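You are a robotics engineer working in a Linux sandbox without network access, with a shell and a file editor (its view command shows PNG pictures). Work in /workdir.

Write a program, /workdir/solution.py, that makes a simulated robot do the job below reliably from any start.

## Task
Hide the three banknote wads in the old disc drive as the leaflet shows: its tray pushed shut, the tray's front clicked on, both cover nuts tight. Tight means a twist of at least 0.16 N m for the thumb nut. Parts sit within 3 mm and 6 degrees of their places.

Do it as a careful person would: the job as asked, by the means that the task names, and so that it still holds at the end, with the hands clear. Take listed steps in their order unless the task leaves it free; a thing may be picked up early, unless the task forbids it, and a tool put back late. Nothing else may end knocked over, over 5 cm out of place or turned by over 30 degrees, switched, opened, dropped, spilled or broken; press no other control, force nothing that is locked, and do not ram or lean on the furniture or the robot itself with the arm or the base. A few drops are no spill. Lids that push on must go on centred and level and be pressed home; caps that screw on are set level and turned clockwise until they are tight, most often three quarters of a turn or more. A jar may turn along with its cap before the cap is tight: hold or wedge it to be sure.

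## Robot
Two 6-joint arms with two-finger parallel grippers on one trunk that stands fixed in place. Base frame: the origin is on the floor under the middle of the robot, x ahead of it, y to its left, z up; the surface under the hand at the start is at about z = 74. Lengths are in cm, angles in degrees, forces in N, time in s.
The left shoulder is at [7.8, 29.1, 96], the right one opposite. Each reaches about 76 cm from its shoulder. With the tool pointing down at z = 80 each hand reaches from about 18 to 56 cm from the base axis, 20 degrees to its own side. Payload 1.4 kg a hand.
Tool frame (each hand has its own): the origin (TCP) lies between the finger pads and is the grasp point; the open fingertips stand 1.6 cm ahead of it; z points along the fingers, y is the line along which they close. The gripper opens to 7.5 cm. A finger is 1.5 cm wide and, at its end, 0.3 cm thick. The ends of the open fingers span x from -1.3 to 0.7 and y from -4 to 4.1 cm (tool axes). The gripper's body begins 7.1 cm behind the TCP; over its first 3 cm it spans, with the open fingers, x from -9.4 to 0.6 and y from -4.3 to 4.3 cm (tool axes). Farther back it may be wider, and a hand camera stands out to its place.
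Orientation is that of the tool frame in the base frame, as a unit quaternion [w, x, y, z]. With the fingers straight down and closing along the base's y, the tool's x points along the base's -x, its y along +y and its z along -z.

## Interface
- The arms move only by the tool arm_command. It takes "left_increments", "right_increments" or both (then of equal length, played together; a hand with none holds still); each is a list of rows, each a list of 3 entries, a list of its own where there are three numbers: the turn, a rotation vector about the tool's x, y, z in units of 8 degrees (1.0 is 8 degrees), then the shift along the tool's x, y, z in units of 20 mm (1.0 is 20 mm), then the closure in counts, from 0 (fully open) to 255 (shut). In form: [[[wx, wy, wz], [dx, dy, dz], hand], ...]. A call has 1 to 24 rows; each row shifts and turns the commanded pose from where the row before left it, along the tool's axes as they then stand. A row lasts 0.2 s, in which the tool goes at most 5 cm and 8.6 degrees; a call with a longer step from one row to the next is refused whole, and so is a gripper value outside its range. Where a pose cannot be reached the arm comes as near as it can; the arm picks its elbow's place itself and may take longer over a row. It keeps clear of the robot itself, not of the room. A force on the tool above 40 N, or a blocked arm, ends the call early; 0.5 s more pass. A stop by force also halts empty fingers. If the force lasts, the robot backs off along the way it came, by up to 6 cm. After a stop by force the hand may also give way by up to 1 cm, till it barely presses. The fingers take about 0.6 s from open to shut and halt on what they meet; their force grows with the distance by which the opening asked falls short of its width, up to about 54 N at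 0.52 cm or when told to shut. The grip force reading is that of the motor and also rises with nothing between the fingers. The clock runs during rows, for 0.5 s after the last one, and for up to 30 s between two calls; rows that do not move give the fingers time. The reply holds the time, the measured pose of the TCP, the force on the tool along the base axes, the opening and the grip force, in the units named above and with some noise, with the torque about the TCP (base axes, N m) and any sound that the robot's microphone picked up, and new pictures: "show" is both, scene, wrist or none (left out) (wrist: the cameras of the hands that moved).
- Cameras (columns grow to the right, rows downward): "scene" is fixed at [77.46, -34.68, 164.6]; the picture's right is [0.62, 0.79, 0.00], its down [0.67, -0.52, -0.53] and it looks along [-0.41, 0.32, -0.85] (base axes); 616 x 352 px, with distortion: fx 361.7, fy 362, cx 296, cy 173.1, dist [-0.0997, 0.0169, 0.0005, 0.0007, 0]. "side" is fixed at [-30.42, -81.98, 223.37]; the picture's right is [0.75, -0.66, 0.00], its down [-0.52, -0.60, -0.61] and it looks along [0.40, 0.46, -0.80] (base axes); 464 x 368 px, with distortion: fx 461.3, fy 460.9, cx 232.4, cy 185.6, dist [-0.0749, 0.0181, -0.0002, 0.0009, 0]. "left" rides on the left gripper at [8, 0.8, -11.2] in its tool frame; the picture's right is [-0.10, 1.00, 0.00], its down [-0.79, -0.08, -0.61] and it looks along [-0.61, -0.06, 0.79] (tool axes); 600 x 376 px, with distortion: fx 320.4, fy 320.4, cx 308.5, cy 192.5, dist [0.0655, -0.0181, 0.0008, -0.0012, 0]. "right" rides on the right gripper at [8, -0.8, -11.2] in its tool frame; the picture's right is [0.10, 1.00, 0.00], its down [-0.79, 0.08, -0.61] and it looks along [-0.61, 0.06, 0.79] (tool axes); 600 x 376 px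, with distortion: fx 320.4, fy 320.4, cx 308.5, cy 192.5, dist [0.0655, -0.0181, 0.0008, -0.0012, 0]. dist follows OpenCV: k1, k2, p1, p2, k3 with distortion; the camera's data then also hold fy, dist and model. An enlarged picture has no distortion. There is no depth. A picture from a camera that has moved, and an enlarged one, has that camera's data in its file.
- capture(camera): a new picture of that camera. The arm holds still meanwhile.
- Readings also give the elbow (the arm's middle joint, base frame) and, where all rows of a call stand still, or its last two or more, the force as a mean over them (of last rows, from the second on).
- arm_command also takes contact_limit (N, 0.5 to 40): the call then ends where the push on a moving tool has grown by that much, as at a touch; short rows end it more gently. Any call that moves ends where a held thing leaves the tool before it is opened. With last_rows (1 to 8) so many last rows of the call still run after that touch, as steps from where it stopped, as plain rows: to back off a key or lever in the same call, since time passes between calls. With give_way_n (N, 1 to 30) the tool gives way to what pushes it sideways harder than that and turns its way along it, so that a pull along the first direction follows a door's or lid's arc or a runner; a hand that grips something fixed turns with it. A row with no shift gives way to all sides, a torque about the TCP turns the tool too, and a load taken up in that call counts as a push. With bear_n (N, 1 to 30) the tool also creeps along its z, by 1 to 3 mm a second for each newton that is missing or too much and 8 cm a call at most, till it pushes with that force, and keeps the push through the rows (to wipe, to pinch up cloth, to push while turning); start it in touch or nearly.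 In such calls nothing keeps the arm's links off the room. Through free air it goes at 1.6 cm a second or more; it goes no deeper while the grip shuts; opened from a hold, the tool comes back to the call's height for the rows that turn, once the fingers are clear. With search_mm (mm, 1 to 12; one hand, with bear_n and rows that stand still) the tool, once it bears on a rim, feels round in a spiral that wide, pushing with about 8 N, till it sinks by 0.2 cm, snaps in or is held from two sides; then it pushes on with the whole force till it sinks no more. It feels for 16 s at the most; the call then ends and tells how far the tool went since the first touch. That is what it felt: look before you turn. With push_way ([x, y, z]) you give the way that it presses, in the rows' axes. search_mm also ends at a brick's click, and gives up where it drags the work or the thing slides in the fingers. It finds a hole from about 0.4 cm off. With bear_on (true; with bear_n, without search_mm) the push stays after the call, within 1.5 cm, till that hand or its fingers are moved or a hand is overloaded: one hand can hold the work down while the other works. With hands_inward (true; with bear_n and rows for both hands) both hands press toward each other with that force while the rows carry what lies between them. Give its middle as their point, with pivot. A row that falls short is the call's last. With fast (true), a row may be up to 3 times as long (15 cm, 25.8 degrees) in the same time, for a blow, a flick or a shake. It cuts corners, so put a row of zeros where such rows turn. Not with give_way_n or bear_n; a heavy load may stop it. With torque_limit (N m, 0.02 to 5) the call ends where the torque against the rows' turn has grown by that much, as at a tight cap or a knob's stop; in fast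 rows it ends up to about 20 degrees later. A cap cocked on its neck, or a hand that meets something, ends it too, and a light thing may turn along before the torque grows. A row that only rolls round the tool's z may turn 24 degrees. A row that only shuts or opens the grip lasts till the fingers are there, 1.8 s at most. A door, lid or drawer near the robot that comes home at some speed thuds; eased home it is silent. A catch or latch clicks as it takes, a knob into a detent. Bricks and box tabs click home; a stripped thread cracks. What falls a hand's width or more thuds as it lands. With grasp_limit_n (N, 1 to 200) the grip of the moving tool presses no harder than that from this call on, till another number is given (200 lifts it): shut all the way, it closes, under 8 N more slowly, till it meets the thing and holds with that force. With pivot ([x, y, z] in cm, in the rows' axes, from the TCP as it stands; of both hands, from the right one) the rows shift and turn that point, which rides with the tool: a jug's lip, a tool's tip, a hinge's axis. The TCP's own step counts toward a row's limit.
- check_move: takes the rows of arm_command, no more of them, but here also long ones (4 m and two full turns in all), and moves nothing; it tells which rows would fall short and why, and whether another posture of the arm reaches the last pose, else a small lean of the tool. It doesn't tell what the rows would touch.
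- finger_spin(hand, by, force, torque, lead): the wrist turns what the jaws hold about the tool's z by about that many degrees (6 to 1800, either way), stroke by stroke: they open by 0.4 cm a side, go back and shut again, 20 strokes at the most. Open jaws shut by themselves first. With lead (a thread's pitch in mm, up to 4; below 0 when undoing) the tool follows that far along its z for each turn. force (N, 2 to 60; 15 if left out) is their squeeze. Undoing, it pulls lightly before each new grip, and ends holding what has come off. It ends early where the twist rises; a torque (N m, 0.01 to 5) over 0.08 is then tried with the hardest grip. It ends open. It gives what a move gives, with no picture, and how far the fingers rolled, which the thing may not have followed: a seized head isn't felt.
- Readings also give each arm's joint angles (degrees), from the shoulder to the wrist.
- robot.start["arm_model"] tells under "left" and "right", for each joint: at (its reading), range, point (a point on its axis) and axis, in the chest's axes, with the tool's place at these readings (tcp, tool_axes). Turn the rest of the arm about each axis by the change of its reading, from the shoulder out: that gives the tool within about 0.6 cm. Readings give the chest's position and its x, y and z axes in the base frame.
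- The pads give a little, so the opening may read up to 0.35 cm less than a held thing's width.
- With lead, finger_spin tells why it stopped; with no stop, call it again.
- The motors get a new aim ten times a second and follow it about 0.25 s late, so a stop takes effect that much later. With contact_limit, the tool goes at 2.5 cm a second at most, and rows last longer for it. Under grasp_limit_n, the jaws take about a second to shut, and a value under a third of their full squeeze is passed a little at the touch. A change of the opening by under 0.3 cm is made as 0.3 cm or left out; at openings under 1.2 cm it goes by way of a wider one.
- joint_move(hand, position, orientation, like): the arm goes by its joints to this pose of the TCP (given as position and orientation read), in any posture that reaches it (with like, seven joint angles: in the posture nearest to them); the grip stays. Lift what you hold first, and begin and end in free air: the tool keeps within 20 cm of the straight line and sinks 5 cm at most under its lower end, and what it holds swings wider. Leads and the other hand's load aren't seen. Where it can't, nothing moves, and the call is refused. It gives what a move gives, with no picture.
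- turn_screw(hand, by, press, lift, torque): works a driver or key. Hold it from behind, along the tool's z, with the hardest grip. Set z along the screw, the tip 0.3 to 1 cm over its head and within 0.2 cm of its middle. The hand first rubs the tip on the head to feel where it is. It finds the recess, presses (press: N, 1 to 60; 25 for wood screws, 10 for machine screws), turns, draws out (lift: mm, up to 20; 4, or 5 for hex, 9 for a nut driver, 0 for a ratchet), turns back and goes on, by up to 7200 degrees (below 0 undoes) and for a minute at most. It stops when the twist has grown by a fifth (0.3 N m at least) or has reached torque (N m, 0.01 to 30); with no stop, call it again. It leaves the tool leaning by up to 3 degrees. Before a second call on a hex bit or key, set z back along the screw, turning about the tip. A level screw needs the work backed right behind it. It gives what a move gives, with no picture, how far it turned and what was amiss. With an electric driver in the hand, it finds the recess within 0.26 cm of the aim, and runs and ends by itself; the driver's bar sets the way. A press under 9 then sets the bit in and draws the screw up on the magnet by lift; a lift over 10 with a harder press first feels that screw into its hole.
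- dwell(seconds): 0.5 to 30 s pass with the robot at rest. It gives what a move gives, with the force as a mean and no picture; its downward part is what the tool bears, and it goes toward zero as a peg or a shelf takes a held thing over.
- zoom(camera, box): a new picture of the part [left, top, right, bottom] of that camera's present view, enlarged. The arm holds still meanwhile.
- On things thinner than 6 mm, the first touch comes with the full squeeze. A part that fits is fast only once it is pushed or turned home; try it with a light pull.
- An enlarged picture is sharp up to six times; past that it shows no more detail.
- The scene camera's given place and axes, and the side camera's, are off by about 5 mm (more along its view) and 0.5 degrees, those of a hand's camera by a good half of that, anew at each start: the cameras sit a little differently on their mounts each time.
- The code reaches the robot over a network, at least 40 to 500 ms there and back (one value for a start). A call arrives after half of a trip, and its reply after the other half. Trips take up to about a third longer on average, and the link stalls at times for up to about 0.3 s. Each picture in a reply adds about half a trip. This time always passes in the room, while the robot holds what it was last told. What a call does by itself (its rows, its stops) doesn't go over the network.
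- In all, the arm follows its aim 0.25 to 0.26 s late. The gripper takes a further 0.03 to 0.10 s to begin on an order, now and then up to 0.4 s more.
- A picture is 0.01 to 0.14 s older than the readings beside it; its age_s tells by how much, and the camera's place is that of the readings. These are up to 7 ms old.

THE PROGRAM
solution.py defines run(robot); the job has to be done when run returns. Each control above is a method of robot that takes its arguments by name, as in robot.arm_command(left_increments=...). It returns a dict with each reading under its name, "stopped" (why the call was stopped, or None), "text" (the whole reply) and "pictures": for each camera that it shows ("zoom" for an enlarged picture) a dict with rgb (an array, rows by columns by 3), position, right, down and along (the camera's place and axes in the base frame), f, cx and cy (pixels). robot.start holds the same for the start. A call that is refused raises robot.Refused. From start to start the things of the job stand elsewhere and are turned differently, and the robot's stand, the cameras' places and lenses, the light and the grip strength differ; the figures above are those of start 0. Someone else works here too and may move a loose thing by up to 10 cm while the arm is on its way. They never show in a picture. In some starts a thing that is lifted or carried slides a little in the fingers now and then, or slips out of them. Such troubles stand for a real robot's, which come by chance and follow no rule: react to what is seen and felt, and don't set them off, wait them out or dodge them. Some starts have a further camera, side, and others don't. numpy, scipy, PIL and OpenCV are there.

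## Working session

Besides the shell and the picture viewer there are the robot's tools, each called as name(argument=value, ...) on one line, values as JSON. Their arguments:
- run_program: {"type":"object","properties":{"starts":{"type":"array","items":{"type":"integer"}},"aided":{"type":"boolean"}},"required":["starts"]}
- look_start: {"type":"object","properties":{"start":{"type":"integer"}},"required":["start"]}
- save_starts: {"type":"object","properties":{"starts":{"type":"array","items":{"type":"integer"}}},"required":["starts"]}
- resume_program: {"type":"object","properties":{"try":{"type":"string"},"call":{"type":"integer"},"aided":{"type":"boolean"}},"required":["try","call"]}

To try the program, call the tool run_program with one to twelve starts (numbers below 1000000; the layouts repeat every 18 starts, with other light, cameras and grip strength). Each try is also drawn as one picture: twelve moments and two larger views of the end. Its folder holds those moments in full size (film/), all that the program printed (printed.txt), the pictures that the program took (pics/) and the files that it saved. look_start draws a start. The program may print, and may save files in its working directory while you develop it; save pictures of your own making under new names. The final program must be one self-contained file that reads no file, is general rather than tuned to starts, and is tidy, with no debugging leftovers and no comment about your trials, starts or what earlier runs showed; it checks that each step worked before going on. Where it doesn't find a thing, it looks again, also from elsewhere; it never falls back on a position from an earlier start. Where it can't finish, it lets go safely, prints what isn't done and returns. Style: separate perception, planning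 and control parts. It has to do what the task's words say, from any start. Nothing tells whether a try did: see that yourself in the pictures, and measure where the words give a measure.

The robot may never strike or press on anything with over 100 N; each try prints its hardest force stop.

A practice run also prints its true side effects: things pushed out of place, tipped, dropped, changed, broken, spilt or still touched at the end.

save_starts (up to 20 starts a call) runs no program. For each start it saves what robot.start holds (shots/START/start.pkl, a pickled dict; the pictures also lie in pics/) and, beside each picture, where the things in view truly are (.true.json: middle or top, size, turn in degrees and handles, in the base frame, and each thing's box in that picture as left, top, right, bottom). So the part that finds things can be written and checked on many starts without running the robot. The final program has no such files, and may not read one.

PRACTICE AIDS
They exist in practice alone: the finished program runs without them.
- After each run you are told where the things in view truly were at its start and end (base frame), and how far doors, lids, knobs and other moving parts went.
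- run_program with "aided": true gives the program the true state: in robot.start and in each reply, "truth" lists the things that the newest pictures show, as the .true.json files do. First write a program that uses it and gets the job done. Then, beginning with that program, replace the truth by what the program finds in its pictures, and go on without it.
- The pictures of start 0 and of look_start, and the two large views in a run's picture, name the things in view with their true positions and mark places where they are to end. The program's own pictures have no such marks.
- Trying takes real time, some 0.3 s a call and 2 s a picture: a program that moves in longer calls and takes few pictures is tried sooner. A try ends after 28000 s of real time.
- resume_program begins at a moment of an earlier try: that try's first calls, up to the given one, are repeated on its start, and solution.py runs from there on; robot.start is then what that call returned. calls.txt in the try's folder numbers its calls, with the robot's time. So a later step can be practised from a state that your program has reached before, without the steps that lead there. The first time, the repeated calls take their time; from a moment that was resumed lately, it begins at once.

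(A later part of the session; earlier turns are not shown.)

```bash
cd /workdir && cat src/g_plan.py src/h_arm.py
```

```text
# ======================================================================================================================
# Planning
# ======================================================================================================================

COMFORT = np.array([10, 10, 35, 8, 10, 12, 8])
PITCHES = np.arange(-10, 51, 5)
FIRST_TURN, TIGHT = -48, 0.16


def front_holds(rest, places):
    """Holds from above on the tray front as it lies in this way, at these places along it."""
    width, _, height = np.ptp(apply(rest, FRONT.corners), axis=0)
    return [(inverse(rest) @ flat_pose(0, y, height - 0.76, yaw), width) for y in places for yaw in (90, 270)]


def make_parts():
    """The loose parts in the leaflet's order."""
    def holds(height, widths, step=90):
        return [(flat_pose(0, 0, height, yaw), widths[yaw // 90 % len(widths)]) for yaw in range(0, 360, step)]

    on_stand = (pose((0, 0, 0.6)),)
    return [*(Part("thick wad", THICK_WAD, pose((0, y, 0.26)), holds(0.2, (5.08, 6.48)), 15, [(0, 0, 2.2), (0, 0, 0.85)])
              for y in POCKETS),
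            Part("circuit card", CARD, pose((0, -0.6, 1.5)), holds(0.35, (2.8,), 30), 25,
                 [(0, 0.3, 2.8), (0, 0.25, 1.0), (0, 0, 0.95)], on_stand),
            Part("slim wad", SLIM_WAD, pose((0, TRAY_MIDDLE, 3.05)), holds(0.12, (5.08, 6.48)), 15,
                 [(0, 0, 2.0), (0, 0, 0.6)], on_stand),
            Part("tray front", FRONT, flat_pose(0, -10.66, 3.44, -90), front_holds(UPRIGHT, (0,)), 25,
                 [(0, -0.4, 2.6), (0, -0.25, 1.15), (0, 0, 1.1)], (UPRIGHT, FACE_UP, FACE_DOWN, UPSIDE_DOWN), 360),
            Part("cover", COVER, pose((0, 0.12, 3.0)), holds(1.6, (1.82,))[1::2], 40, [(0, 0, 3.0), (0, 0, 1.5)], symmetry=360),
            *(Part("thumb nut", NUT, pose((x, y, 4.4)), holds(0.35, (2.3,), 30), 60, [(0, 0, 2.2), (0, 0, 1.25)], symmetry=0)
              for x, y in STUDS)]


def pitched(pitch):
    """The tool leaning by pitch toward +x, with the pads' middle over the origin and its lowest point at height 0."""
    R = turn(y=-pitch) @ DOWN
    lowest = (finger_points(0, 1, FINGER_SECTIONS[:1, 0]) @ R.T)[:, 2].min()
    return pose((-(R @ PAD_MIDDLE)[0], 0, -lowest), R)


def strain(arm, tools):
    """A cost for each tool pose that grows toward the arm's limits, the robot's trunk and the other arm."""
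    shape, tools = np.shape(tools)[:-2], np.reshape(tools, (-1, 4, 4))
    joints = arm.filter.joints(tools)
    room = np.c_[arm.kinematics.room(joints), 3 * room_from_trunk(arm.kinematics.forward(joints))]
    cost = (np.maximum(0, 1 - room / COMFORT) ** 2).sum(-1) * 4 + np.where(room.min(-1) < 2, np.inf, 0)
    across = -np.sign(arm.kinematics.points[0, 1]) * apply(inverse(arm.filter.base), tools[:, :3, 3])[:, 1]
    return (cost + (np.maximum(0, across - 8) / 6) ** 2).reshape(shape)


class Grasp:
    """A way for one arm to hold a part: the tool's pose in the part and the width between the pads."""

    def __init__(self, arm, frame, width, pitch):
        self.arm, self.frame, self.width, self.pitch = arm, frame, width, pitch
        self.tool = frame @ pitched(pitch)
        self.wide, self.loose = min(WIDEST, width + 1.5), min(WIDEST, width + 0.8)

    def fits(self, opening):
        return abs(opening + 0.1 - self.width) < 0.4

    def is_free(self, scene, part, place, opening):
        """Whether the gripper has room with the part at this place; its tips may come near the floor."""
        points = apply(place @ self.tool, gripper_points(opening))
        low = points[:, 2] < points[:, 2].min() + 0.7
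        return scene.clearance(points[low], part) > -0.05 and scene.clearance(points[~low], part) > 0.25


class Planner:
    """Chooses grasps, resting places, viewpoints and routes."""

    def __init__(self, arms, scene):
        self.arms, self.scene = arms, scene

    def grasps(self, holds, pitches=PITCHES):
        return [Grasp(arm, frame, width, pitch) for arm in self.arms for frame, width in holds for pitch in pitches]

    def costs(self, grasps, places):
        """What each grasp costs with the part at each of these places."""
        costs = np.array([(grasp.pitch / 28) ** 2 + (grasp.width > 6) * 0.3 for grasp in grasps]) * np.ones((len(places), 1))
        for arm in self.arms:
            own = [k for k, grasp in enumerate(grasps) if grasp.arm is arm]
            tools = np.array(places)[:, None] @ np.array([grasps[k].tool for k in own]).reshape(-1, 4, 4)
            costs[:, own] += strain(arm, tools) + np.where(np.isinf(strain(arm, raised(tools, 6))), np.inf, 0)
        return costs

    def leg(self, part, grasps, start, ends, lift=0.0, twist=0.0, onward=0.0):
        """The cheapest way to carry a part from start to one of ends in one grasp: cost, grasp and end.

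        The fingers let go lift above the end, after a twist about the vertical. A held part needs no start.
        onward is what each end costs afterwards.
        """
        stations = [ends, np.array(ends) @ flat_pose(0, 0, 0, twist)] + [[start]] * (start is not None)
        costs = sum(self.costs(grasps, places) for places in stations) / 2 + np.reshape(onward, (-1, 1))
        for end, k in zip(*np.unravel_index(np.argsort(costs, axis=None), costs.shape)):
            grasp = grasps[k]
            if np.isinf(costs[end, k]):
                break
            if ((start is None or grasp.is_free(self.scene, part, start, grasp.wide))
                    and grasp.is_free(self.scene, part, raised(ends[end], lift), grasp.loose)):
                return costs[end, k], grasp, ends[end]
        return np.inf, None, None

    def bare_places(self, part, yaws, margin=2.0):
        """Places on the board where the part could lie with room round it."""
        cells = grid(np.arange(-30.0, 30), np.arange(-55.0, 55))
        bare = (abs(self.scene.surface(cells, part)) < 0.05).reshape(60, 110)
        half = abs(part.shape.corners).max(0)
        footprint = grid(*(np.linspace(-r, r, int(2 * r) + 2) for r in half[:2] + margin), [0])
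        places = []
        for x, y, yaw in grid(np.arange(-15.0, 9, 2), np.arange(-39.0, 34, 2), yaws):
            row, column = np.round(apply(flat_pose(x + 30, y + 55, 0, yaw), footprint)[:, :2]).astype(int).T
            if bare[row.clip(0, 59), column.clip(0, 109)].all():
                places.append(flat_pose(x, y, 0, yaw))
        return places

    def transfer(self, part):
        """The next carry toward a part's goal: a grasp, and the goal or a place on the board to change the grasp."""
        grasps, goals = self.grasps(part.holds), part.goals(yaw_of(part.pose))
        ending = self.ending(part)
        cost, grasp, place = self.leg(part, grasps, part.pose, goals, *ending)
        if cost > 3:
            rest = pose((0, 0, -part.shape.corners[:, 2].min()))
            stops = [stop @ rest for stop in self.bare_places(part, range(0, 360, 30) if part.symmetry else (0,))]
            there = self.costs(grasps, stops) / 2 if stops else np.zeros((0, len(grasps)))
            totals = 2 + ((there + self.costs(grasps, [part.pose]) / 2).min(1)
                          + (there + self.costs(grasps, goals).min(0)).min(1))
            for k in np.argsort(totals)[:8]:
                if totals[k] < cost:
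                    first, second = self.leg(part, grasps, part.pose, [stops[k]]), self.leg(part, grasps, stops[k], goals, *ending)
                    if first[1] is not None and second[0] + 1 < cost:
                        return first[1], stops[k], False
        return grasp, place, True

    def goal_in_hand(self, part):
        """The goal that a held part can be taken to in its present grasp, or None."""
        if tilt_of(part.grasp.frame) > 45:
            return None
        goals = part.goals(yaw_of(part.holder.tool @ part.pose))
        return self.leg(part, [part.grasp], None, goals, *self.ending(part))[2]

    def place_aside(self, part):
        """A place on the board where a held part can be laid down."""
        rest = pose(R=part.rest_at(inverse(part.grasp.frame))[:3, :3])
        rest = raised(rest, -apply(rest, part.shape.corners)[:, 2].min())
        places = [place @ rest for place in self.bare_places(part, range(0, 360, 30))]
        if not places:
            return None
        grasps = self.grasps(part.holds)
        onward = (self.costs(grasps, places) / 2 + self.costs(grasps, part.goals()).min(0)).min(1)
        return self.leg(part, [part.grasp], None, places, onward=np.minimum(onward, 8))[2]

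    @staticmethod
    def ending(part):
        return 0.4 * (part.shape is FRONT), FIRST_TURN * (part.shape is NUT)

    def poke(self, places, headings):
        """The best way to touch these places, one after the other, with shut fingers."""
        grasps = self.grasps([(flat_pose(0, 0, 0, heading), 0.0) for heading in headings])
        return grasps[self.costs(grasps, places).sum(0).argmin()]

    def turn_over(self, front):
        """How to give the lying front a quarter turn: two hands' grasps, and its place in the air as it changes hands."""
        def costs(grasps):
            tools = in_base[:, None] @ np.array([grasp.tool for grasp in grasps])
            outward = -tools[..., 1, 2] * [np.sign(grasp.arm.kinematics.points[0, 1]) for grasp in grasps]
            return np.where((outward > 0.35) & (tools[..., 2, 2] < -0.45), self.costs(grasps, places), np.inf)

        rest, pitches = front.rest_at(front.pose), np.arange(-10, 31, 10)
        gives = [grasp for grasp in self.grasps(front_holds(rest, (-5.3, 5.3)), pitches)
                 if grasp.is_free(self.scene, front, front.pose, grasp.wide)]
        takes = self.grasps(front_holds(FACE_UP if rest is UPSIDE_DOWN else UPRIGHT, (0,)), pitches)
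        in_base = np.array([flat_pose(x, y, 87, yaw) @ pose(R=turn(y=tilt) @ rest[:3, :3]) for x, y, yaw, tilt
                            in grid((28, 34, 40), (-6, 0, 6), np.arange(0, 360, 15), (-52, -38, 38, 52))])
        places = self.arms[0].filter.base @ in_base
        if gives:
            totals = (costs(gives) + self.costs(gives, [front.pose]))[:, :, None] + costs(takes)[:, None]
            for row, k, m in zip(*np.unravel_index(np.argsort(totals, axis=None)[:3000], totals.shape)):
                if np.isfinite(totals[row, k, m]) and self.can_meet((gives[k], takes[m]), places[row]):
                    return gives[k], takes[m], places[row]
        return None, None, None

    def can_meet(self, grasps, place):
        """Whether two hands have room to come at a part in this place, and to draw back from it."""
        first, second = (apply(place @ grasp.tool, gripper_points(grasp.wide + 1)) for grasp in grasps)
        return (grasps[0].arm is not grasps[1].arm and np.linalg.norm(first[:, None] - second, axis=2).min() > 2
                and all(strain(grasp.arm, place @ grasp.tool @ pose((0, 0, -10))) < 4 for grasp in grasps)
                and self.scene.clearance(np.vstack([first, second])) > 1.9)

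    def stroke(self, nut):
        """A grasp on a nut that stands on its stud, the heading to start from and how far to turn in one go."""
        grasps, headings = self.grasps(nut.holds[:1]), np.arange(180, -181, -10)
        places = [nut.goal @ flat_pose(0, 0, 0, heading) for heading in headings]
        costs = self.costs(grasps, places)
        for row, k in zip(*np.nonzero(np.isfinite(costs))):
            if not grasps[k].is_free(self.scene, nut, places[row], grasps[k].wide):
                costs[row, k] = np.inf
        cost, first, count, k = min((costs[first:first + count + 1, k].max() + 20 / count, first, count, k)
                                    for first in range(len(headings) - 3) for k in range(len(grasps))
                                    for count in range(3, min(16, len(headings) - first)))
        return (grasps[k], headings[first], 10 * count) if np.isfinite(cost) else (None, None, None)

    def viewpoint(self, points, eye, arms=None):
        """An arm and a tool pose with its camera at eye, from which these points are seen clear of the fingers."""
        angles = grid(np.arange(-165, 180, 15), np.arange(-20, 51, 7), (-24, -12, 0, 12, 24))
        tools = np.array([pose(eye, turn(z=yaw) @ turn(y=-pitch) @ turn(x=roll) @ DOWN) @ pose(-CAMERA_PLACE)
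                          for yaw, pitch, roll in angles])
        x, y, z = np.moveaxis((np.array(points) - eye) @ tools[:, :3, :3], -1, 0)
        ahead, aside = np.degrees(np.arctan2(-x, z)), np.degrees(np.arctan2(y, np.hypot(x, z)))
        hidden = (np.maximum(0, abs(ahead - 21) - 9) / 3) ** 2 + (np.maximum(0, abs(aside) - 28) / 4) ** 2
        costs = hidden.mean(1) + ((angles[:, 1:] / 35) ** 2).sum(1)
        options = [(cost, arm, tool) for arm in arms or self.arms for cost, tool in zip(costs + strain(arm, tools), tools)]
        for cost, arm, tool in sorted(options, key=lambda option: option[0]):
            if cost < 15 and self.scene.clearance(apply(tool, gripper_points(WIDEST))) > 1.5:
                return arm, tool
        return None, None

    def route(self, arm, target, load=None):
        """Tool poses to target that keep the gripper and its load above all that stands between."""
        points = gripper_points(arm.opening)
        if load is not None:
            points = np.vstack([points, load.body().corners()])
        start = arm.tool
        sweep = np.vstack([apply(tool, points)[:, :2] for tool in (start, target)])
        height = max(body.corners()[:, 2].max() for body in self.scene.near(sweep, 4, load) + [Body(BOARD)]) + 1.5

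        def clear(tool):
            return raised(tool, max(0.0, height - apply(tool, points)[:, 2].min()))

        for _ in range(5):
            first, last = arm.filter.joints(np.array([clear(start), clear(target)]))
            across = [clear(arm.filter.tool(joints)) for joints in np.linspace(first, last, int(abs(last - first).max() / 4) + 2)]
            if room_from_trunk(arm.kinematics.forward(arm.filter.joints(np.array(across)))).min() > 0.6:
                break
            height += 2.5
        return line(start, across[0]) + across[1:] + line(across[-1], target)

# ======================================================================================================================
# Control
# ======================================================================================================================

class Mishap(Exception):
    """Something went otherwise than planned; the step is taken up again from what is then seen."""


class Arm:
    """Moves one arm along joint paths and knows where its tool truly is.

    Each joint's aim leads by the joint's friction, and by a bias that is learnt in free air and takes up a load.
    """

    PLAY = np.array([0.36, 0.85, 0.6, 0.37, 0.42, 0.38])
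    ONSET = np.array([0.18, 0.05, 0.19, 0.22, 0.13, 0.15])
    EFFORT = np.array([0.24, 0.1, 0.24, 0.09, 0.07, 0.03])
    WEIGHTS = np.array([1, 1, 0.6, 0.14, 0.14, 0.2])
    STIFFNESS = np.radians([80, 80, 80, 40, 10, 10])

    def __init__(self, robot, name, world):
        start = robot.start
        chest = pose(start["chest position"], np.transpose(start["chest axes"]))
        self.robot, self.name = robot, name
        self.kinematics = Kinematics(start["arm_model"][name], chest)
        self.filter = PoseFilter(self.kinematics, inverse(world))
        self.snapped = False
        self._read(start)
        self.aim, self.bias, self.closure = self.joints, np.zeros(6), 0

    def _read(self, reply):
        w, *vector = reply[self.name + "_orientation"]
        self.read_pose = pose(reply[self.name + "_position"], Rotation.from_quat([*vector, w]).as_matrix())
        self.joints = self.kinematics.solve(self.read_pose)
        self.opening, self.reply = reply[self.name + "_opening"], reply
        self.snapped |= "snap" in str(reply.get("heard"))

    @property
    def lean(self):
        return np.clip((self.aim - self.bias - self.joints) / self.PLAY, -1, 1)

    @property
    def tool(self):
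        return self.filter.tool(self.joints, self.lean)

    def jacobian(self, point=(0, 0, 0)):
        """The motion of a point of the tool, along the world's axes, for one degree of each joint."""
        return adjoint(pose(R=self.tool[:3, :3]) @ pose(-np.array(point))) @ self.kinematics.jacobian(self.joints)

    def send(self, aims, pace=1.0, **options):
        """Commands these joint aims one after the other."""
        poses = [self.kinematics.forward(self.aim)]
        for aim in np.clip(aims, *(self.kinematics.limits + (0.7, -0.7)).T):
            twist = twist_between(poses[-1], self.kinematics.forward(aim))
            count = int(max(np.linalg.norm(twist[:3]) / 3.5, np.linalg.norm(twist[3:]) / 7) / pace) + 1
            poses += list(self.kinematics.forward(np.linspace(self.aim, aim, count + 1)[1:]))
            self.aim = aim
        twists = [twist_between(a, b) for a, b in zip(poses, poses[1:])]
        rows = [[list(twist[3:] / 8), list(twist[:3] / 2), self.closure] for twist in twists]
        for first in range(0, len(rows), 24):
            self._read(self.robot.arm_command(**{self.name + "_increments": rows[first:first + 24]}, **options))
            if self.reply["stopped"] or "out of reach" in self.reply["text"]:
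                self.aim, self.bias = self.joints, np.zeros(6)
                raise Mishap(self.reply["stopped"] or "the arm fell short")

    def lead(self, step):
        """How far ahead of a joint its aim must lie for it to make this step."""
        return self.bias + self.PLAY * np.tanh(step / self.ONSET)

    def _adapt(self, wanted):
        self.bias = np.clip(self.bias + 0.25 * np.clip(wanted - self.joints, -1, 1), -2, 2)

    def follow(self, tools, pace=1.0, free=True, **options):
        """Goes through these tool poses; free tells that nothing is touched at their end."""
        postures = self.filter.joints(np.array(tools))
        aims, drift = [], 0.0
        for step, posture in zip(np.diff(np.vstack([self.joints, postures]), axis=0), postures):
            drift = 0.5 * drift + step
            aims.append(posture + self.lead(drift))
        self.send(aims, pace, **options)
        if free:
            self._adapt(postures[-1])

    def glide(self, target, pace=1.0):
        self.follow(line(self.tool, target, 1.5 * pace), pace)

    def nudge(self, offset, wrench=np.zeros(6)):
        """A small move along the world's axes with a force (N) and a torque (N m). Returns the posture meant."""
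        J = self.jacobian()
        weighted = J * self.WEIGHTS[:, None]
        effort = self.EFFORT * np.exp(-np.linalg.norm(offset * self.WEIGHTS) / 0.4)
        step = np.linalg.solve(weighted.T @ weighted + np.diag(effort ** 2 + 1e-6), weighted.T @ (offset * self.WEIGHTS))
        torques = self.jacobian(PAD_MIDDLE).T @ np.r_[np.degrees(wrench[:3]) / 100, wrench[3:]]
        wanted = self.joints + step
        self.send([wanted + self.lead(step) + torques / self.STIFFNESS])
        return wanted

    @staticmethod
    def aside(offset, radius):
        """How far an offset moves the rim of a thing with this radius sideways."""
        return np.hypot(np.hypot(*offset[:2]), radius * np.radians(offset[5]))

    def settle(self, target, within=0.06, radius=3.0, tries=10):
        """Brings the tool to a nearby pose, as closely as it can in so many tries."""
        bias = self.bias
        for count in range(11):
            offset = offset_between(self.tool, target)
            upright = abs(offset[2]) + radius * np.radians(np.hypot(*offset[3:5]))
            if self.aside(offset, radius) < within and upright < 2.2 * within:
                return
            if count >= tries and np.linalg.norm(offset[:3]) < 0.45:
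                return
            if np.linalg.norm(offset[:2]) > 2.5:
                break
            self._adapt(self.nudge(offset))
        self.bias = bias
        self.relax()
        raise Mishap("the hand does not get where it should be")

    def lower(self, target, radius, within=0.08):
        """Sinks toward target in short steps, each only while over it, till it is there or blocked.

        Returns the height that is left.
        """
        stalls, side_push = 0, np.zeros(6)
        for count in range(24):
            offset = offset_between(self.tool, target)
            if offset[2] > -0.03 or stalls >= 5:
                break
            over = self.aside(offset, radius) < within * 1.04 ** count
            if stalls:
                side_push[:2] = np.clip(0.7 * side_push[:2] + 6 * offset[:2], -3, 3)
            offset[2] = max(offset[2] - 0.05, -0.3 if over or stalls else -0.02)
            height = self.tool[2, 3]
            self.nudge(offset, side_push * (stalls > 0))
            if self.tool[2, 3] < height - 0.08:
                stalls = 0
            elif offset[2] < -0.05:
                stalls += 1
        return self.tool[2, 3] - target[2, 3]

    def push(self, target, way, most, stride=0.5):
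        """Pushes toward target along a way, harder while nothing yields, up to most newtons or a snap.

        Returns the distance that is left.
        """
        force, way, snapped = 0.0, np.array(way, float), self.snapped
        for _ in range(80):
            offset = offset_between(self.tool, target)
            left = offset[:3] @ way
            if left < 0.03 or force > most or self.snapped != snapped:
                break
            step = min(left, stride)
            offset[:3] -= way * (left - step)
            self.nudge(offset, np.r_[way * force, 0, 0, 0])
            gone = left - offset_between(self.tool, target)[:3] @ way
            force = max(0.0, force + (1.0 + 0.12 * force) * np.clip(1 - gone / step, -1, 1))
        return left

    def bear(self, target, sink, press, torque=0.0):
        """Steps toward target in all but height, sinking a little, pressing down and twisting clockwise."""
        offset = offset_between(self.tool, target)
        offset[2] = -sink
        self.nudge(offset, np.array([0, 0, -press, 0, 0, -torque]))

    def is_tied(self):
        """Whether what the hand holds stays down under a light pull."""
        start = self.tool
        for pull in (0, 1.5, 2.5, 3):
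            self.bear(start, -0.13, -pull)
            if self.tool[2, 3] > start[2, 3] + 0.35:
                return False
        return True

    def turn_against(self, tools, torque):
        """Goes through these tool poses till the twist against them has grown by torque. Returns whether it did."""
        try:
            self.follow(tools, free=False, torque_limit=torque)
        except Mishap:
            return True
        return self.twist_about(apply(self.tool, PAD_MIDDLE)) > torque + 0.1

    def wring(self, point, enough):
        """Twists clockwise about the vertical through point, harder and harder. Returns the twist that is withstood."""
        start, angle, twists = self.tool, 0.0, [0.0, 0.0]
        for torque in np.minimum(np.arange(0.25, 0.8, 0.03), 0.55):
            self.bear(flat_pose(*point, angle - 1) @ pose(-point) @ start, 0.02, 2, torque)
            angle = offset_between(start, self.tool)[5]
            twists.append(self.twist_about(point))
            if np.mean(twists[-3:]) > enough or angle < -45:
                break
        return np.mean(twists[-3:])

    def twist_about(self, point):
        """The torque on the tool about the vertical through this point."""
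        force, torque = (np.array(self.reply[self.name + kind]) for kind in ("_contact_force", "_wrist_torque"))
        return torque[2] + np.cross(self.tool[:3, 3] - point, self.filter.base[:3, :3] @ force)[2] / 100

    def relax(self):
        self.send([self.joints + self.bias])

    def open(self, opening):
        self.closure = int(np.clip(round(255 * (1 - opening / WIDEST)), 0, 255))
        self.send([self.aim])

    def shut(self, squeeze):
        self.closure = 255
        self.send([self.aim], grasp_limit_n=squeeze)

    def picture(self):
        """A picture from the hand's camera, with fresh readings. The joints' leads are eased so that none slips later."""
        self.send([self.aim - 0.5 * self.lean * self.PLAY], show="wrist")
        return self.reply["pictures"][self.name]
```

```bash
cd /workdir && cat src/a_base.py src/b_shape.py src/c_models.py
```

```text
"""Hides three banknote wads in an old disc drive and closes it up, step by step as the leaflet shows.

Parts of this file: geometry, models, perception, planning, control, the job.
Lengths are in cm and angles in degrees. The world frame has its origin on the parts board under the middle of
the drive; y runs from the tray to the studs and z points up.
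"""
import itertools

import cv2
import numpy as np
from scipy.spatial.transform import Rotation


# ======================================================================================================================
# Geometry
# ======================================================================================================================

UP = np.array([0.0, 0.0, 1.0])
DOWN = np.diag([-1.0, 1.0, -1.0])
SIDES = (-1, 1)
CORNERS = list(itertools.product(SIDES, SIDES))


def turn(x=0.0, y=0.0, z=0.0):
    return cv2.Rodrigues(np.radians([x, y, z]).astype(float))[0]


def turn_vector(R):
    return np.degrees(Rotation.from_matrix(R).as_rotvec())


def pose(p=(0, 0, 0), R=None):
    T = np.eye(4)
    T[:3, 3] = p
    if R is not None:
        T[:3, :3] = R
    return T


def flat_pose(x, y, z, yaw=0.0):
    return pose((x, y, z), turn(z=yaw))


def inverse(T):
    return pose(-T[:3, :3].T @ T[:3, 3], T[:3, :3].T)


def apply(T, points):
    return np.asarray(points, float) @ T[:3, :3].T + T[:3, 3]


def moved(T, twist):
    """T after a small shift and turn along its own axes."""
    return T @ pose(twist[:3], turn(*twist[3:]))


def twist_between(A, B):
    D = inverse(A) @ B
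    return np.r_[D[:3, 3], turn_vector(D[:3, :3])]


def shifted(T, by):
    return pose(by) @ T


def raised(T, by):
    return shifted(T, UP * by)


def offset_between(A, B):
    """Shift and turn from A to B along the world's axes."""
    return np.r_[B[:3, 3] - A[:3, 3], turn_vector(B[:3, :3] @ A[:3, :3].T)]


def line(A, B, stride=1.5):
    """Poses on the straight way from A to B, without A."""
    twist = twist_between(A, B)
    count = int(max(np.linalg.norm(twist[:3]), np.linalg.norm(twist[3:]) / 3) / stride) + 1
    return [moved(A, twist * (k + 1) / count) for k in range(count)]


def unit(v):
    return v / np.maximum(np.linalg.norm(v, axis=-1, keepdims=True), 1e-9)


def wrap(angle, period=360.0):
    return (angle + period / 2) % period - period / 2


def yaw_of(T):
    """Heading of a thing, taken from its y axis."""
    return np.degrees(np.arctan2(-T[0, 1], T[1, 1]))


def tilt_of(T):
    return np.degrees(np.arccos(np.clip(T[2, 2], -1, 1)))


def spread(shift, angle):
    """Covariance of a twist with these standard deviations."""
    return np.diag(np.r_[np.broadcast_to(shift, 3), np.broadcast_to(angle, 3)] ** 2.0)


def adjoint(T):
    """Maps a twist along the axes of T to the same motion along the axes of T's parent."""
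    A = np.zeros((6, 6))
    A[:3, :3] = A[3:, 3:] = T[:3, :3]
    A[:3, 3:] = np.radians(np.cross(T[:3, 3], T[:3, :3].T).T)
    return A


def grid(*axes):
    return np.stack(np.meshgrid(*axes, indexing="ij"), -1).reshape(-1, len(axes))


def steps(reach, step):
    count = int(np.ceil(reach / step))
    return np.arange(-count, count + 1) * step

# ======================================================================================================================
# Models
# ======================================================================================================================

HOLE, BLACK, STEEL, BRIGHT = (8, 8, 8), (36, 37, 38), (135, 138, 142), (200, 203, 206)
BLUE, WOOD, TABLE = (66, 94, 130), (180, 138, 88), (142, 144, 148)
BEIGE, WHITE, BRASS = (172, 168, 160), (215, 212, 200), (120, 92, 32)
GREEN, NOTE_GREEN, NOTE_YELLOW = (42, 112, 70), (165, 195, 125), (225, 222, 160)


class Shape:
    """Coloured boxes and upright cylinders, less upright bores."""

    def __init__(self, boxes=(), cylinders=(), bores=()):
        self.low = np.array([[min(r) for r in b[:3]] for b in boxes], float).reshape(-1, 3)
        self.high = np.array([[max(r) for r in b[:3]] for b in boxes], float).reshape(-1, 3)
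        self.cylinders = np.array([(x, y, r, *z) for x, y, r, z, _ in cylinders], float).reshape(-1, 5)
        self.bores = np.array([(x, y, r, *z) for x, y, r, z in bores], float).reshape(-1, 5)
        self.colours = np.array([part[-1] for part in (*boxes, *cylinders)], float)
        self._sample_edges()
        self.corners = grid(*np.c_[self.points.min(0), self.points.max(0)])

    def _sample_edges(self):
        rows, axes = [], np.eye(3)
        for low, high in zip(self.low, self.high):
            size, middle = high - low, (high + low) / 2
            for along in range(3):
                if size[along] < 0.25:
                    continue
                a, b = (along + 1) % 3, (along + 2) % 3
                count = int(np.clip(np.sqrt(size[along]) * 5 - 1.4, 1, 60) + size[along] / 2)
                for sa, sb, t in itertools.product((-1, 1), (-1, 1), (np.arange(count) + 1) / (count + 1) - 0.5):
                    point = middle + size * (axes[along] * t + (axes[a] * sa + axes[b] * sb) / 2)
                    rows.append((point, axes[along] * size[along] / count, axes[a] * sa, axes[b] * sb))
        for rings, side in ((self.cylinders, 1), (self.bores, -1)):
            for x, y, r, z0, z1 in rings:
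                count = int(np.sqrt(r) * 8) * 4
                stride = max(0.2, 2 * np.pi * r / count)
                for angle in np.arange(count) * 2 * np.pi / count:
                    out = np.array([np.cos(angle), np.sin(angle), 0])
                    for z, cap in ((z0, -UP), (z1, UP)):
                        rows.append(((x, y, z) + out * r, np.cross(UP, out) * stride, out * side, cap))
        self.points, self.strides, self.face_a, self.face_b = (np.array(column, float) for column in zip(*rows))

    def outline(self, eye):
        """Points on the outline of each part as seen from eye, the stride along it and the way out of the part."""
        sight = eye - self.points
        facing_a, facing_b = (sight * self.face_a).sum(1) > 0, (sight * self.face_b).sum(1) > 0
        keep = facing_a != facing_b
        points, strides, outs = [self.points[keep]], [self.strides[keep]], [(self.face_a + self.face_b)[keep]]
        for x, y, r, z0, z1 in self.cylinders:
            toward = eye[:2] - (x, y)
            if z1 - z0 > 0.35 and np.hypot(*toward) > 1.5 * r:
                count = int((z1 - z0) / 0.25)
                for side in (-1, 1):
                    angle = np.arctan2(toward[1], toward[0]) + side * np.arccos(r / np.hypot(*toward))
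                    out = np.array([np.cos(angle), np.sin(angle), 0])
                    points.append((x, y, 0) + out * r + np.outer(np.linspace(z0, z1, count + 2)[1:-1], UP))
                    strides.append(np.tile(UP * 0.25, (count, 1)))
                    outs.append(np.tile(out, (count, 1)))
        return np.vstack(points), np.vstack(strides), np.vstack(outs)

    @staticmethod
    def _through_rings(rings, eye, rays):
        offset = (eye[:2] - rings[:, :2]).astype(np.float32)
        a = (rays[:, :2] ** 2).sum(1)[:, None] + 1e-12
        b = rays[:, :2] @ offset.T
        square = b * b - a * ((offset ** 2).sum(1) - rings[:, 2] ** 2)
        root = np.sqrt(np.maximum(square, 0))
        z0, z1 = (rings[:, 3] - eye[2]) / rays[:, 2:], (rings[:, 4] - eye[2]) / rays[:, 2:]
        enter = np.maximum((-b - root) / a, np.minimum(z0, z1))
        return np.where(square > 0, enter, np.inf), np.minimum((-b + root) / a, np.maximum(z0, z1))

    def cast(self, eye, rays):
        """Distance to the first surface along each ray, and its colour."""
        rays = np.where(abs(rays) < 1e-7, 1e-7, rays).astype(np.float32)
        enter, leave = -np.inf, np.inf
        for axis in range(3):
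            a = np.float32(self.low[:, axis] - eye[axis]) / rays[:, axis, None]
            b = np.float32(self.high[:, axis] - eye[axis]) / rays[:, axis, None]
            enter, leave = np.maximum(enter, np.minimum(a, b)), np.minimum(leave, np.maximum(a, b))
        rings = self._through_rings(self.cylinders, eye, rays)
        enter, leave = np.hstack([enter, rings[0]]), np.hstack([leave, rings[1]])
        for start, end in zip(*(t.T[:, :, None] for t in self._through_rings(self.bores, eye, rays))):
            enter = np.where((enter > start - 1e-3) & (enter < end), end + 1e-3, enter)
        depth = np.where((enter < leave) & (enter > 0), enter, np.inf)
        return depth.min(1), self.colours[depth.argmin(1)]

    def distance(self, points):
        """Signed distance from each point to the shape, measured along the axes."""
        def to_rings(rings):
            aside = np.linalg.norm(points[:, None, :2] - rings[:, :2], axis=2) - rings[:, 2]
            return np.maximum(aside, np.maximum(rings[:, 3] - points[:, 2:], points[:, 2:] - rings[:, 4]))

        to_boxes = np.maximum(self.low - points[:, None], points[:, None] - self.high).max(2)
        nearest = np.hstack([to_boxes, to_rings(self.cylinders)]).min(1)
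        return np.maximum(nearest, -to_rings(self.bores + (0, 0, 0, 0, 9)).min(1, initial=np.inf))


def brackets(y, half, arm, thickness, z, colour):
    """Four corner brackets round a pocket with these half sizes."""
    boxes = []
    for a, b in CORNERS:
        inner, outer = np.array(half) * (a, b), np.add(half, thickness) * (a, b)
        boxes.append(((inner[0], outer[0]), (y + inner[1] - b * arm, y + outer[1]), z, colour))
        boxes.append(((inner[0] - a * arm, inner[0]), (y + inner[1], y + outer[1]), z, colour))
    return boxes


def wall(x, y):
    return [(x, y, (0, 4.12), STEEL), (x, y, (4.12, 4.14), BRIGHT)]


def wad(height, colour):
    """A stack of notes: shaded sides under a brighter top note."""
    x, y = (-3.24, 3.24), (-2.54, 2.54)
    return Shape([(x, y, (0, height - 0.02), np.multiply(colour, (0.62, 0.72, 0.62))), (x, y, (height - 0.02, height), colour)])


TABLE_TOP, BOARD_THICKNESS = 74.0, 0.8
BOARD_X, BOARD_Y = (-18.48, 11.48), (-43.0, 37.0)
POCKETS, STUDS, STUD_TOP = (-4.4, 2.6), [(-5.2, 8.7), (5.2, 8.7)], 5.1
THREAD_LENGTH, THREAD_PITCH = 0.6, 0.1
TRAY_TRAVEL, TRAY_MIDDLE, TRAY_FACE = 12.5, -3.12, -10.0

BOARD = Shape([(BOARD_X, BOARD_Y, (-BOARD_THICKNESS, -0.02), WOOD),
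               (np.add(BOARD_X, (0.56, -0.56)), np.add(BOARD_Y, (0.56, -0.56)), (-0.1, 0), BLUE),
               *(((a * 7.35, a * 8.15), (b * 7.6, b * 10.05), (0, 0.8), WOOD) for a, b in CORNERS),
               *(((a * 5.4, a * 8.15), (b * 10.05, b * 10.85), (0, 0.8), WOOD) for a, b in CORNERS)])
DRIVE = Shape([((-7.3, 7.3), (-10, 10), (0, 0.26), STEEL), *wall((-7.3, 7.3), (9.73, 10)),
               *(box for a in SIDES for box in wall((a * 7.03, a * 7.3), (-10, 10))),
               *(((a * 6.23, a * 7.03), (-9.9, 4.2), (2.47, 2.72), BLACK) for a in SIDES),
               *(box for y in POCKETS for box in brackets(y, (3.36, 2.66), 1.2, 0.25, (0.26, 0.81), BLACK))],
              [*((a * 4.8, y, 0.49, (0.26, 1.5), BLACK) for a in SIDES for y in (-7.8, 6.6)),
               (-4.8, 6.6, 0.2, (1.5, 2.0), BLACK), (4.8, -7.8, 0.2, (1.5, 2.0), BLACK),
               *((x, y, 0.68, (0.26, 4.2), BLACK) for x, y in STUDS),
               *((x, y, 0.29, (4.2, STUD_TOP), BRIGHT) for x, y in STUDS)])
TRAY = Shape([((-6.39, 6.39), (TRAY_FACE, 3.77), (2.82, 3.64), BLACK),
              ((-4, 4), (-10.9, TRAY_FACE), (2.84, 3.04), BLACK)],
             [(a * 3.0, -10.55, 0.21, (3.04, 3.85), BLACK) for a in SIDES], [(0, TRAY_MIDDLE, 6.13, (3.0, 3.64))])
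TRAY_BED = Shape(brackets(TRAY_MIDDLE, (3.33, 2.62), 0.97, 0.25, (3.05, 3.35), BLACK),
                 [(0, TRAY_MIDDLE, 5.6, (3.02, 3.05), BEIGE)])
THICK_WAD, SLIM_WAD = wad(1.07, NOTE_GREEN), wad(0.58, NOTE_YELLOW)
CARD = Shape([((-5.6, 5.6), (-8, 8), (0, 0.17), GREEN),
              *(((a * 0.8, a * 2.8), (-a * 3.81, -a * 5.81), (0.17, 0.33), BLACK) for a in SIDES),
              *(((a * 3.53, a * 4.19), (a * 3.04, a * 5.59), (0.17, 0.56), WHITE) for a in SIDES)],
             [(0, 0, 1.4, (0.17, 1.1), GREEN), (0, 0, 1.4, (1.1, 1.12), BRIGHT)],
             [(a * 4.8, -a * 7.2, 0.3, (0, 0.17)) for a in SIDES])
COVER = Shape([((-7.56, 7.56), (-10.12, 10.12), (1.2, 1.4), BEIGE), ((-0.91, 0.91), (-4.04, 4.29), (1.4, 2.58), BLACK),
               *(((a * 7.35, a * 7.56), (-10.12, 10.12), (0, 1.2), BEIGE) for a in SIDES),
               ((-7.56, 7.56), (9.91, 10.12), (0, 1.2), BEIGE)],
              bores=[(x, 8.59, 0.41, (1.2, 1.4)) for x, _ in STUDS])
FRONT = Shape([((0.45, 0.6), (-7.15, 7.15), (-0.76, 0.76), BLACK), ((-0.6, 0.45), (-4.12, 4.12), (-0.4, 0.76), BLACK),
               *(((-0.6, 0.45), (a * 4.12, a * 7.15), (-0.76, 0.76), BLACK) for a in SIDES),
               ((0.6, 0.61), (-6, 6), (-0.11, 0.11), BRIGHT)],
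              [(-0.1, a * 3.0, 0.27, z, HOLE) for a in SIDES for z in ((-0.405, -0.4), (0.76, 0.765))])
NUT = Shape(cylinders=[(0, 0, 0.62, (0, 0.4), BRASS), (0, 0, 1.16, (0.4, 1.39), BRASS), (0, 0, 0.33, (1.46, 1.47), BLACK)])
UPRIGHT, UPSIDE_DOWN = pose((0, 0, 0.76)), pose((0, 0, 0.76), turn(y=180))
FACE_UP, FACE_DOWN = pose((0, 0, 0.6), turn(y=-90)), pose((0, 0, 0.6), turn(y=90))
GROUND = Shape([((-300, 300), (-300, 300), (-1.0, -0.9), BLUE)])

# A finger in tool axes, with y counted outward from its pad: its outline seen from the hand's camera, and
# cross sections given as z, front x, back x and thickness.
FINGER_OUTLINE = np.array([(0.7, 2.42, -5.4), (0.68, 0.74, -1.35), (0.64, 0.27, 1.4), (0.64, 0, 1.4),
                           (-0.46, 0, 1.4), (-1.72, 0, 0.01), (-2.55, 0.06, -0.9), (-4.12, 0.17, -2.7)])
FINGER_SECTIONS = np.array([(1.53, 0.64, -0.46, 0.27), (-1.35, 0.68, -2.95, 0.74), (-5.4, 0.7, -7.2, 2.42),
                            (-7.1, 0.7, -9.4, 3.0)])
HAND_POINTS = np.vstack([grid((-9.4, -4.4, 0.6), (-4.3, 0, 4.3), (-7.1, -10.1)),
                         grid((6.0,), (-3, 0, 3), (-12.5,)), grid((10.0,), (-3, 0, 3), (-9.5, -12.5))])
HAND_OUTLINE = np.vstack([grid((0.6,), (-4, 4), (1.5,)), grid((-8, -4.4, 0.6), (-5.9, 5.9), (-4, -10)), [(9.3, 0, -11.4)]])
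PAD_MIDDLE, CAMERA_PLACE = np.array([0.0, 0.0, 1.1]), np.array([8.0, 0.0, -11.2])
WIDEST = 7.49


def finger_points(opening, side, heights):
    """Corners of one finger's cross sections at these places along the tool."""
    front, back, thickness = (np.interp(-heights, -FINGER_SECTIONS[:, 0], column) for column in FINGER_SECTIONS.T[1:])
    return np.vstack([np.c_[back + (front - back) * share, side * (opening / 2 + thickness * out), heights]
                      for share in (0, 0.5, 1) for out in (0, 1)])


def gripper_points(opening):
    heights = np.r_[FINGER_SECTIONS[0, 0] - np.arange(10) * 0.5, -4.2, -5.4]
    return np.vstack([*(finger_points(opening, side, heights) for side in SIDES), HAND_POINTS])


def room_from_trunk(tools):
    """How far a hand at these poses (base frame) stays from the robot's bench and from the arms' columns on it."""
    x, y, z = np.moveaxis(tools[:, :3, :3] @ HAND_OUTLINE.T + tools[:, :3, 3:], 1, 0)
    return np.minimum(np.maximum(x - 17.3, z - 85.5), np.maximum(np.hypot(x - 6, abs(y) - 30) - 6.6, z - 103.3)).min(1)


class Kinematics:
    """One arm: a turning base, three parallel joints and two wrist joints whose axes cross."""

    def __init__(self, model, chest):
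        self.used = [k for k, (low, high) in enumerate(model["range"]) if high > low]
        self.limits = np.array(model["range"])[self.used]
        self.zero = np.array(model["at"])[self.used]
        self.axes = unit(np.array(model["axis"])[self.used]) @ chest[:3, :3].T
        self.points = apply(chest, np.array(model["point"])[self.used])
        self.tool = chest @ pose(model["tcp"], Rotation.from_matrix(np.transpose(model["tool_axes"])).as_matrix())
        straight = np.r_[self.zero[:4], self.limits[4].mean(), self.zero[5]]
        (self.tool, self.axes, self.points), self.zero = self.chain(straight), straight
        self.wrist = self.points[5] + self.axes[5] * ((self.points[4] - self.points[5]) @ self.axes[5])
        self.out = np.cross(self.axes[1], UP)
        links = np.diff(np.vstack([self.points[:4], self.wrist]), axis=0)
        self.links = links @ self.out - 1j * links[:, 2]
        self.straight_elbow = self.zero[2] - np.degrees(np.angle(self.links[2] / self.links[1]))

    def chain(self, joints):
        """The tool's pose, the joints' axes and a point on each, for one posture or an array of them."""
        angles = np.radians(joints - self.zero)
        turns = Rotation.from_rotvec((self.axes * angles[..., None]).reshape(-1, 3)).as_matrix()
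        links = np.zeros((*angles.shape, 4, 4))
        links[..., :3, :3], links[..., 3, 3] = turns.reshape(*angles.shape, 3, 3), 1
        links[..., :3, 3] = self.points - np.einsum("...ij,...j->...i", links[..., :3, :3], self.points)
        for k in range(1, 6):
            links[..., k, :, :] = links[..., k - 1, :, :] @ links[..., k, :, :]
        axes, points = (np.einsum("...ij,...j->...i", links[..., :3, :3], v) for v in (self.axes, self.points))
        return links[..., 5, :, :] @ self.tool, axes, points + links[..., :3, 3]

    def forward(self, joints):
        return self.chain(joints)[0]

    def jacobian(self, joints):
        """The tool's twist, along its own axes, for one degree of each joint."""
        tool, axes, points = self.chain(joints)
        return np.vstack([tool[:3, :3].T @ np.radians(np.cross(axes, tool[:3, 3] - points)).T, tool[:3, :3].T @ axes.T])

    def solve(self, tool):
        """Joint angles for one tool pose or an array of them; a pose out of reach gets a straight elbow."""
        motion = tool.reshape(-1, 4, 4) @ inverse(self.tool)
        wrist = motion[:, :3, :3] @ self.wrist + motion[:, :3, 3] - self.points[0]
        base = np.arctan2(wrist @ np.cross(self.axes[0], self.out), wrist @ self.out)
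        frame = self.axes[[4, 1, 5]]
        rest = Rotation.from_rotvec(-base[:, None] * self.axes[0]).as_matrix() @ motion[:, :3, :3]
        pitch, swing, roll = Rotation.from_matrix(frame @ rest @ frame.T).as_euler("YXZ").T
        offset, upper, fore, hand = self.links
        span = np.hypot(wrist[:, 0], wrist[:, 1]) - 1j * wrist[:, 2] - offset - hand * np.exp(1j * pitch)
        cosine = (abs(span) ** 2 - abs(upper) ** 2 - abs(fore) ** 2) / (2 * abs(upper * fore))
        elbow = np.arccos(np.clip(cosine, -1, 1)) - np.angle(fore / upper)
        shoulder = np.angle(span / (upper + fore * np.exp(1j * elbow)))
        joints = self.zero + np.degrees(np.c_[base, shoulder, elbow, pitch - shoulder - elbow, swing, roll])
        middle = self.limits.mean(1)
        return (middle + wrap(joints - middle)).reshape(*tool.shape[:-2], 6)

    def room(self, joints):
        """How far, in degrees, the postures are from each joint's limit or from a straight elbow."""
        low = np.where(np.arange(6) == 2, self.straight_elbow + 14, self.limits[:, 0])
        return np.minimum(joints - low, self.limits[:, 1] - joints)

    def weight_torques(self, joints):
        """Rough torques (N m) of the links' weights about the joints."""
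        tool, axes, points = self.chain(joints)
        masses = ((1, 1.2, points[..., 1:3, :].mean(-2)), (2, 1.0, points[..., 2:4, :].mean(-2)),
                  (3, 0.4, points[..., 3, :]), (5, 1.0, tool[..., :3, :] @ (-4.4, 0, -13, 1)))
        return sum(0.0981 * mass * (np.cross(centre[..., None, :] - points, -UP) * axes).sum(-1) * (np.arange(6) <= link)
                   for link, mass, centre in masses)
```

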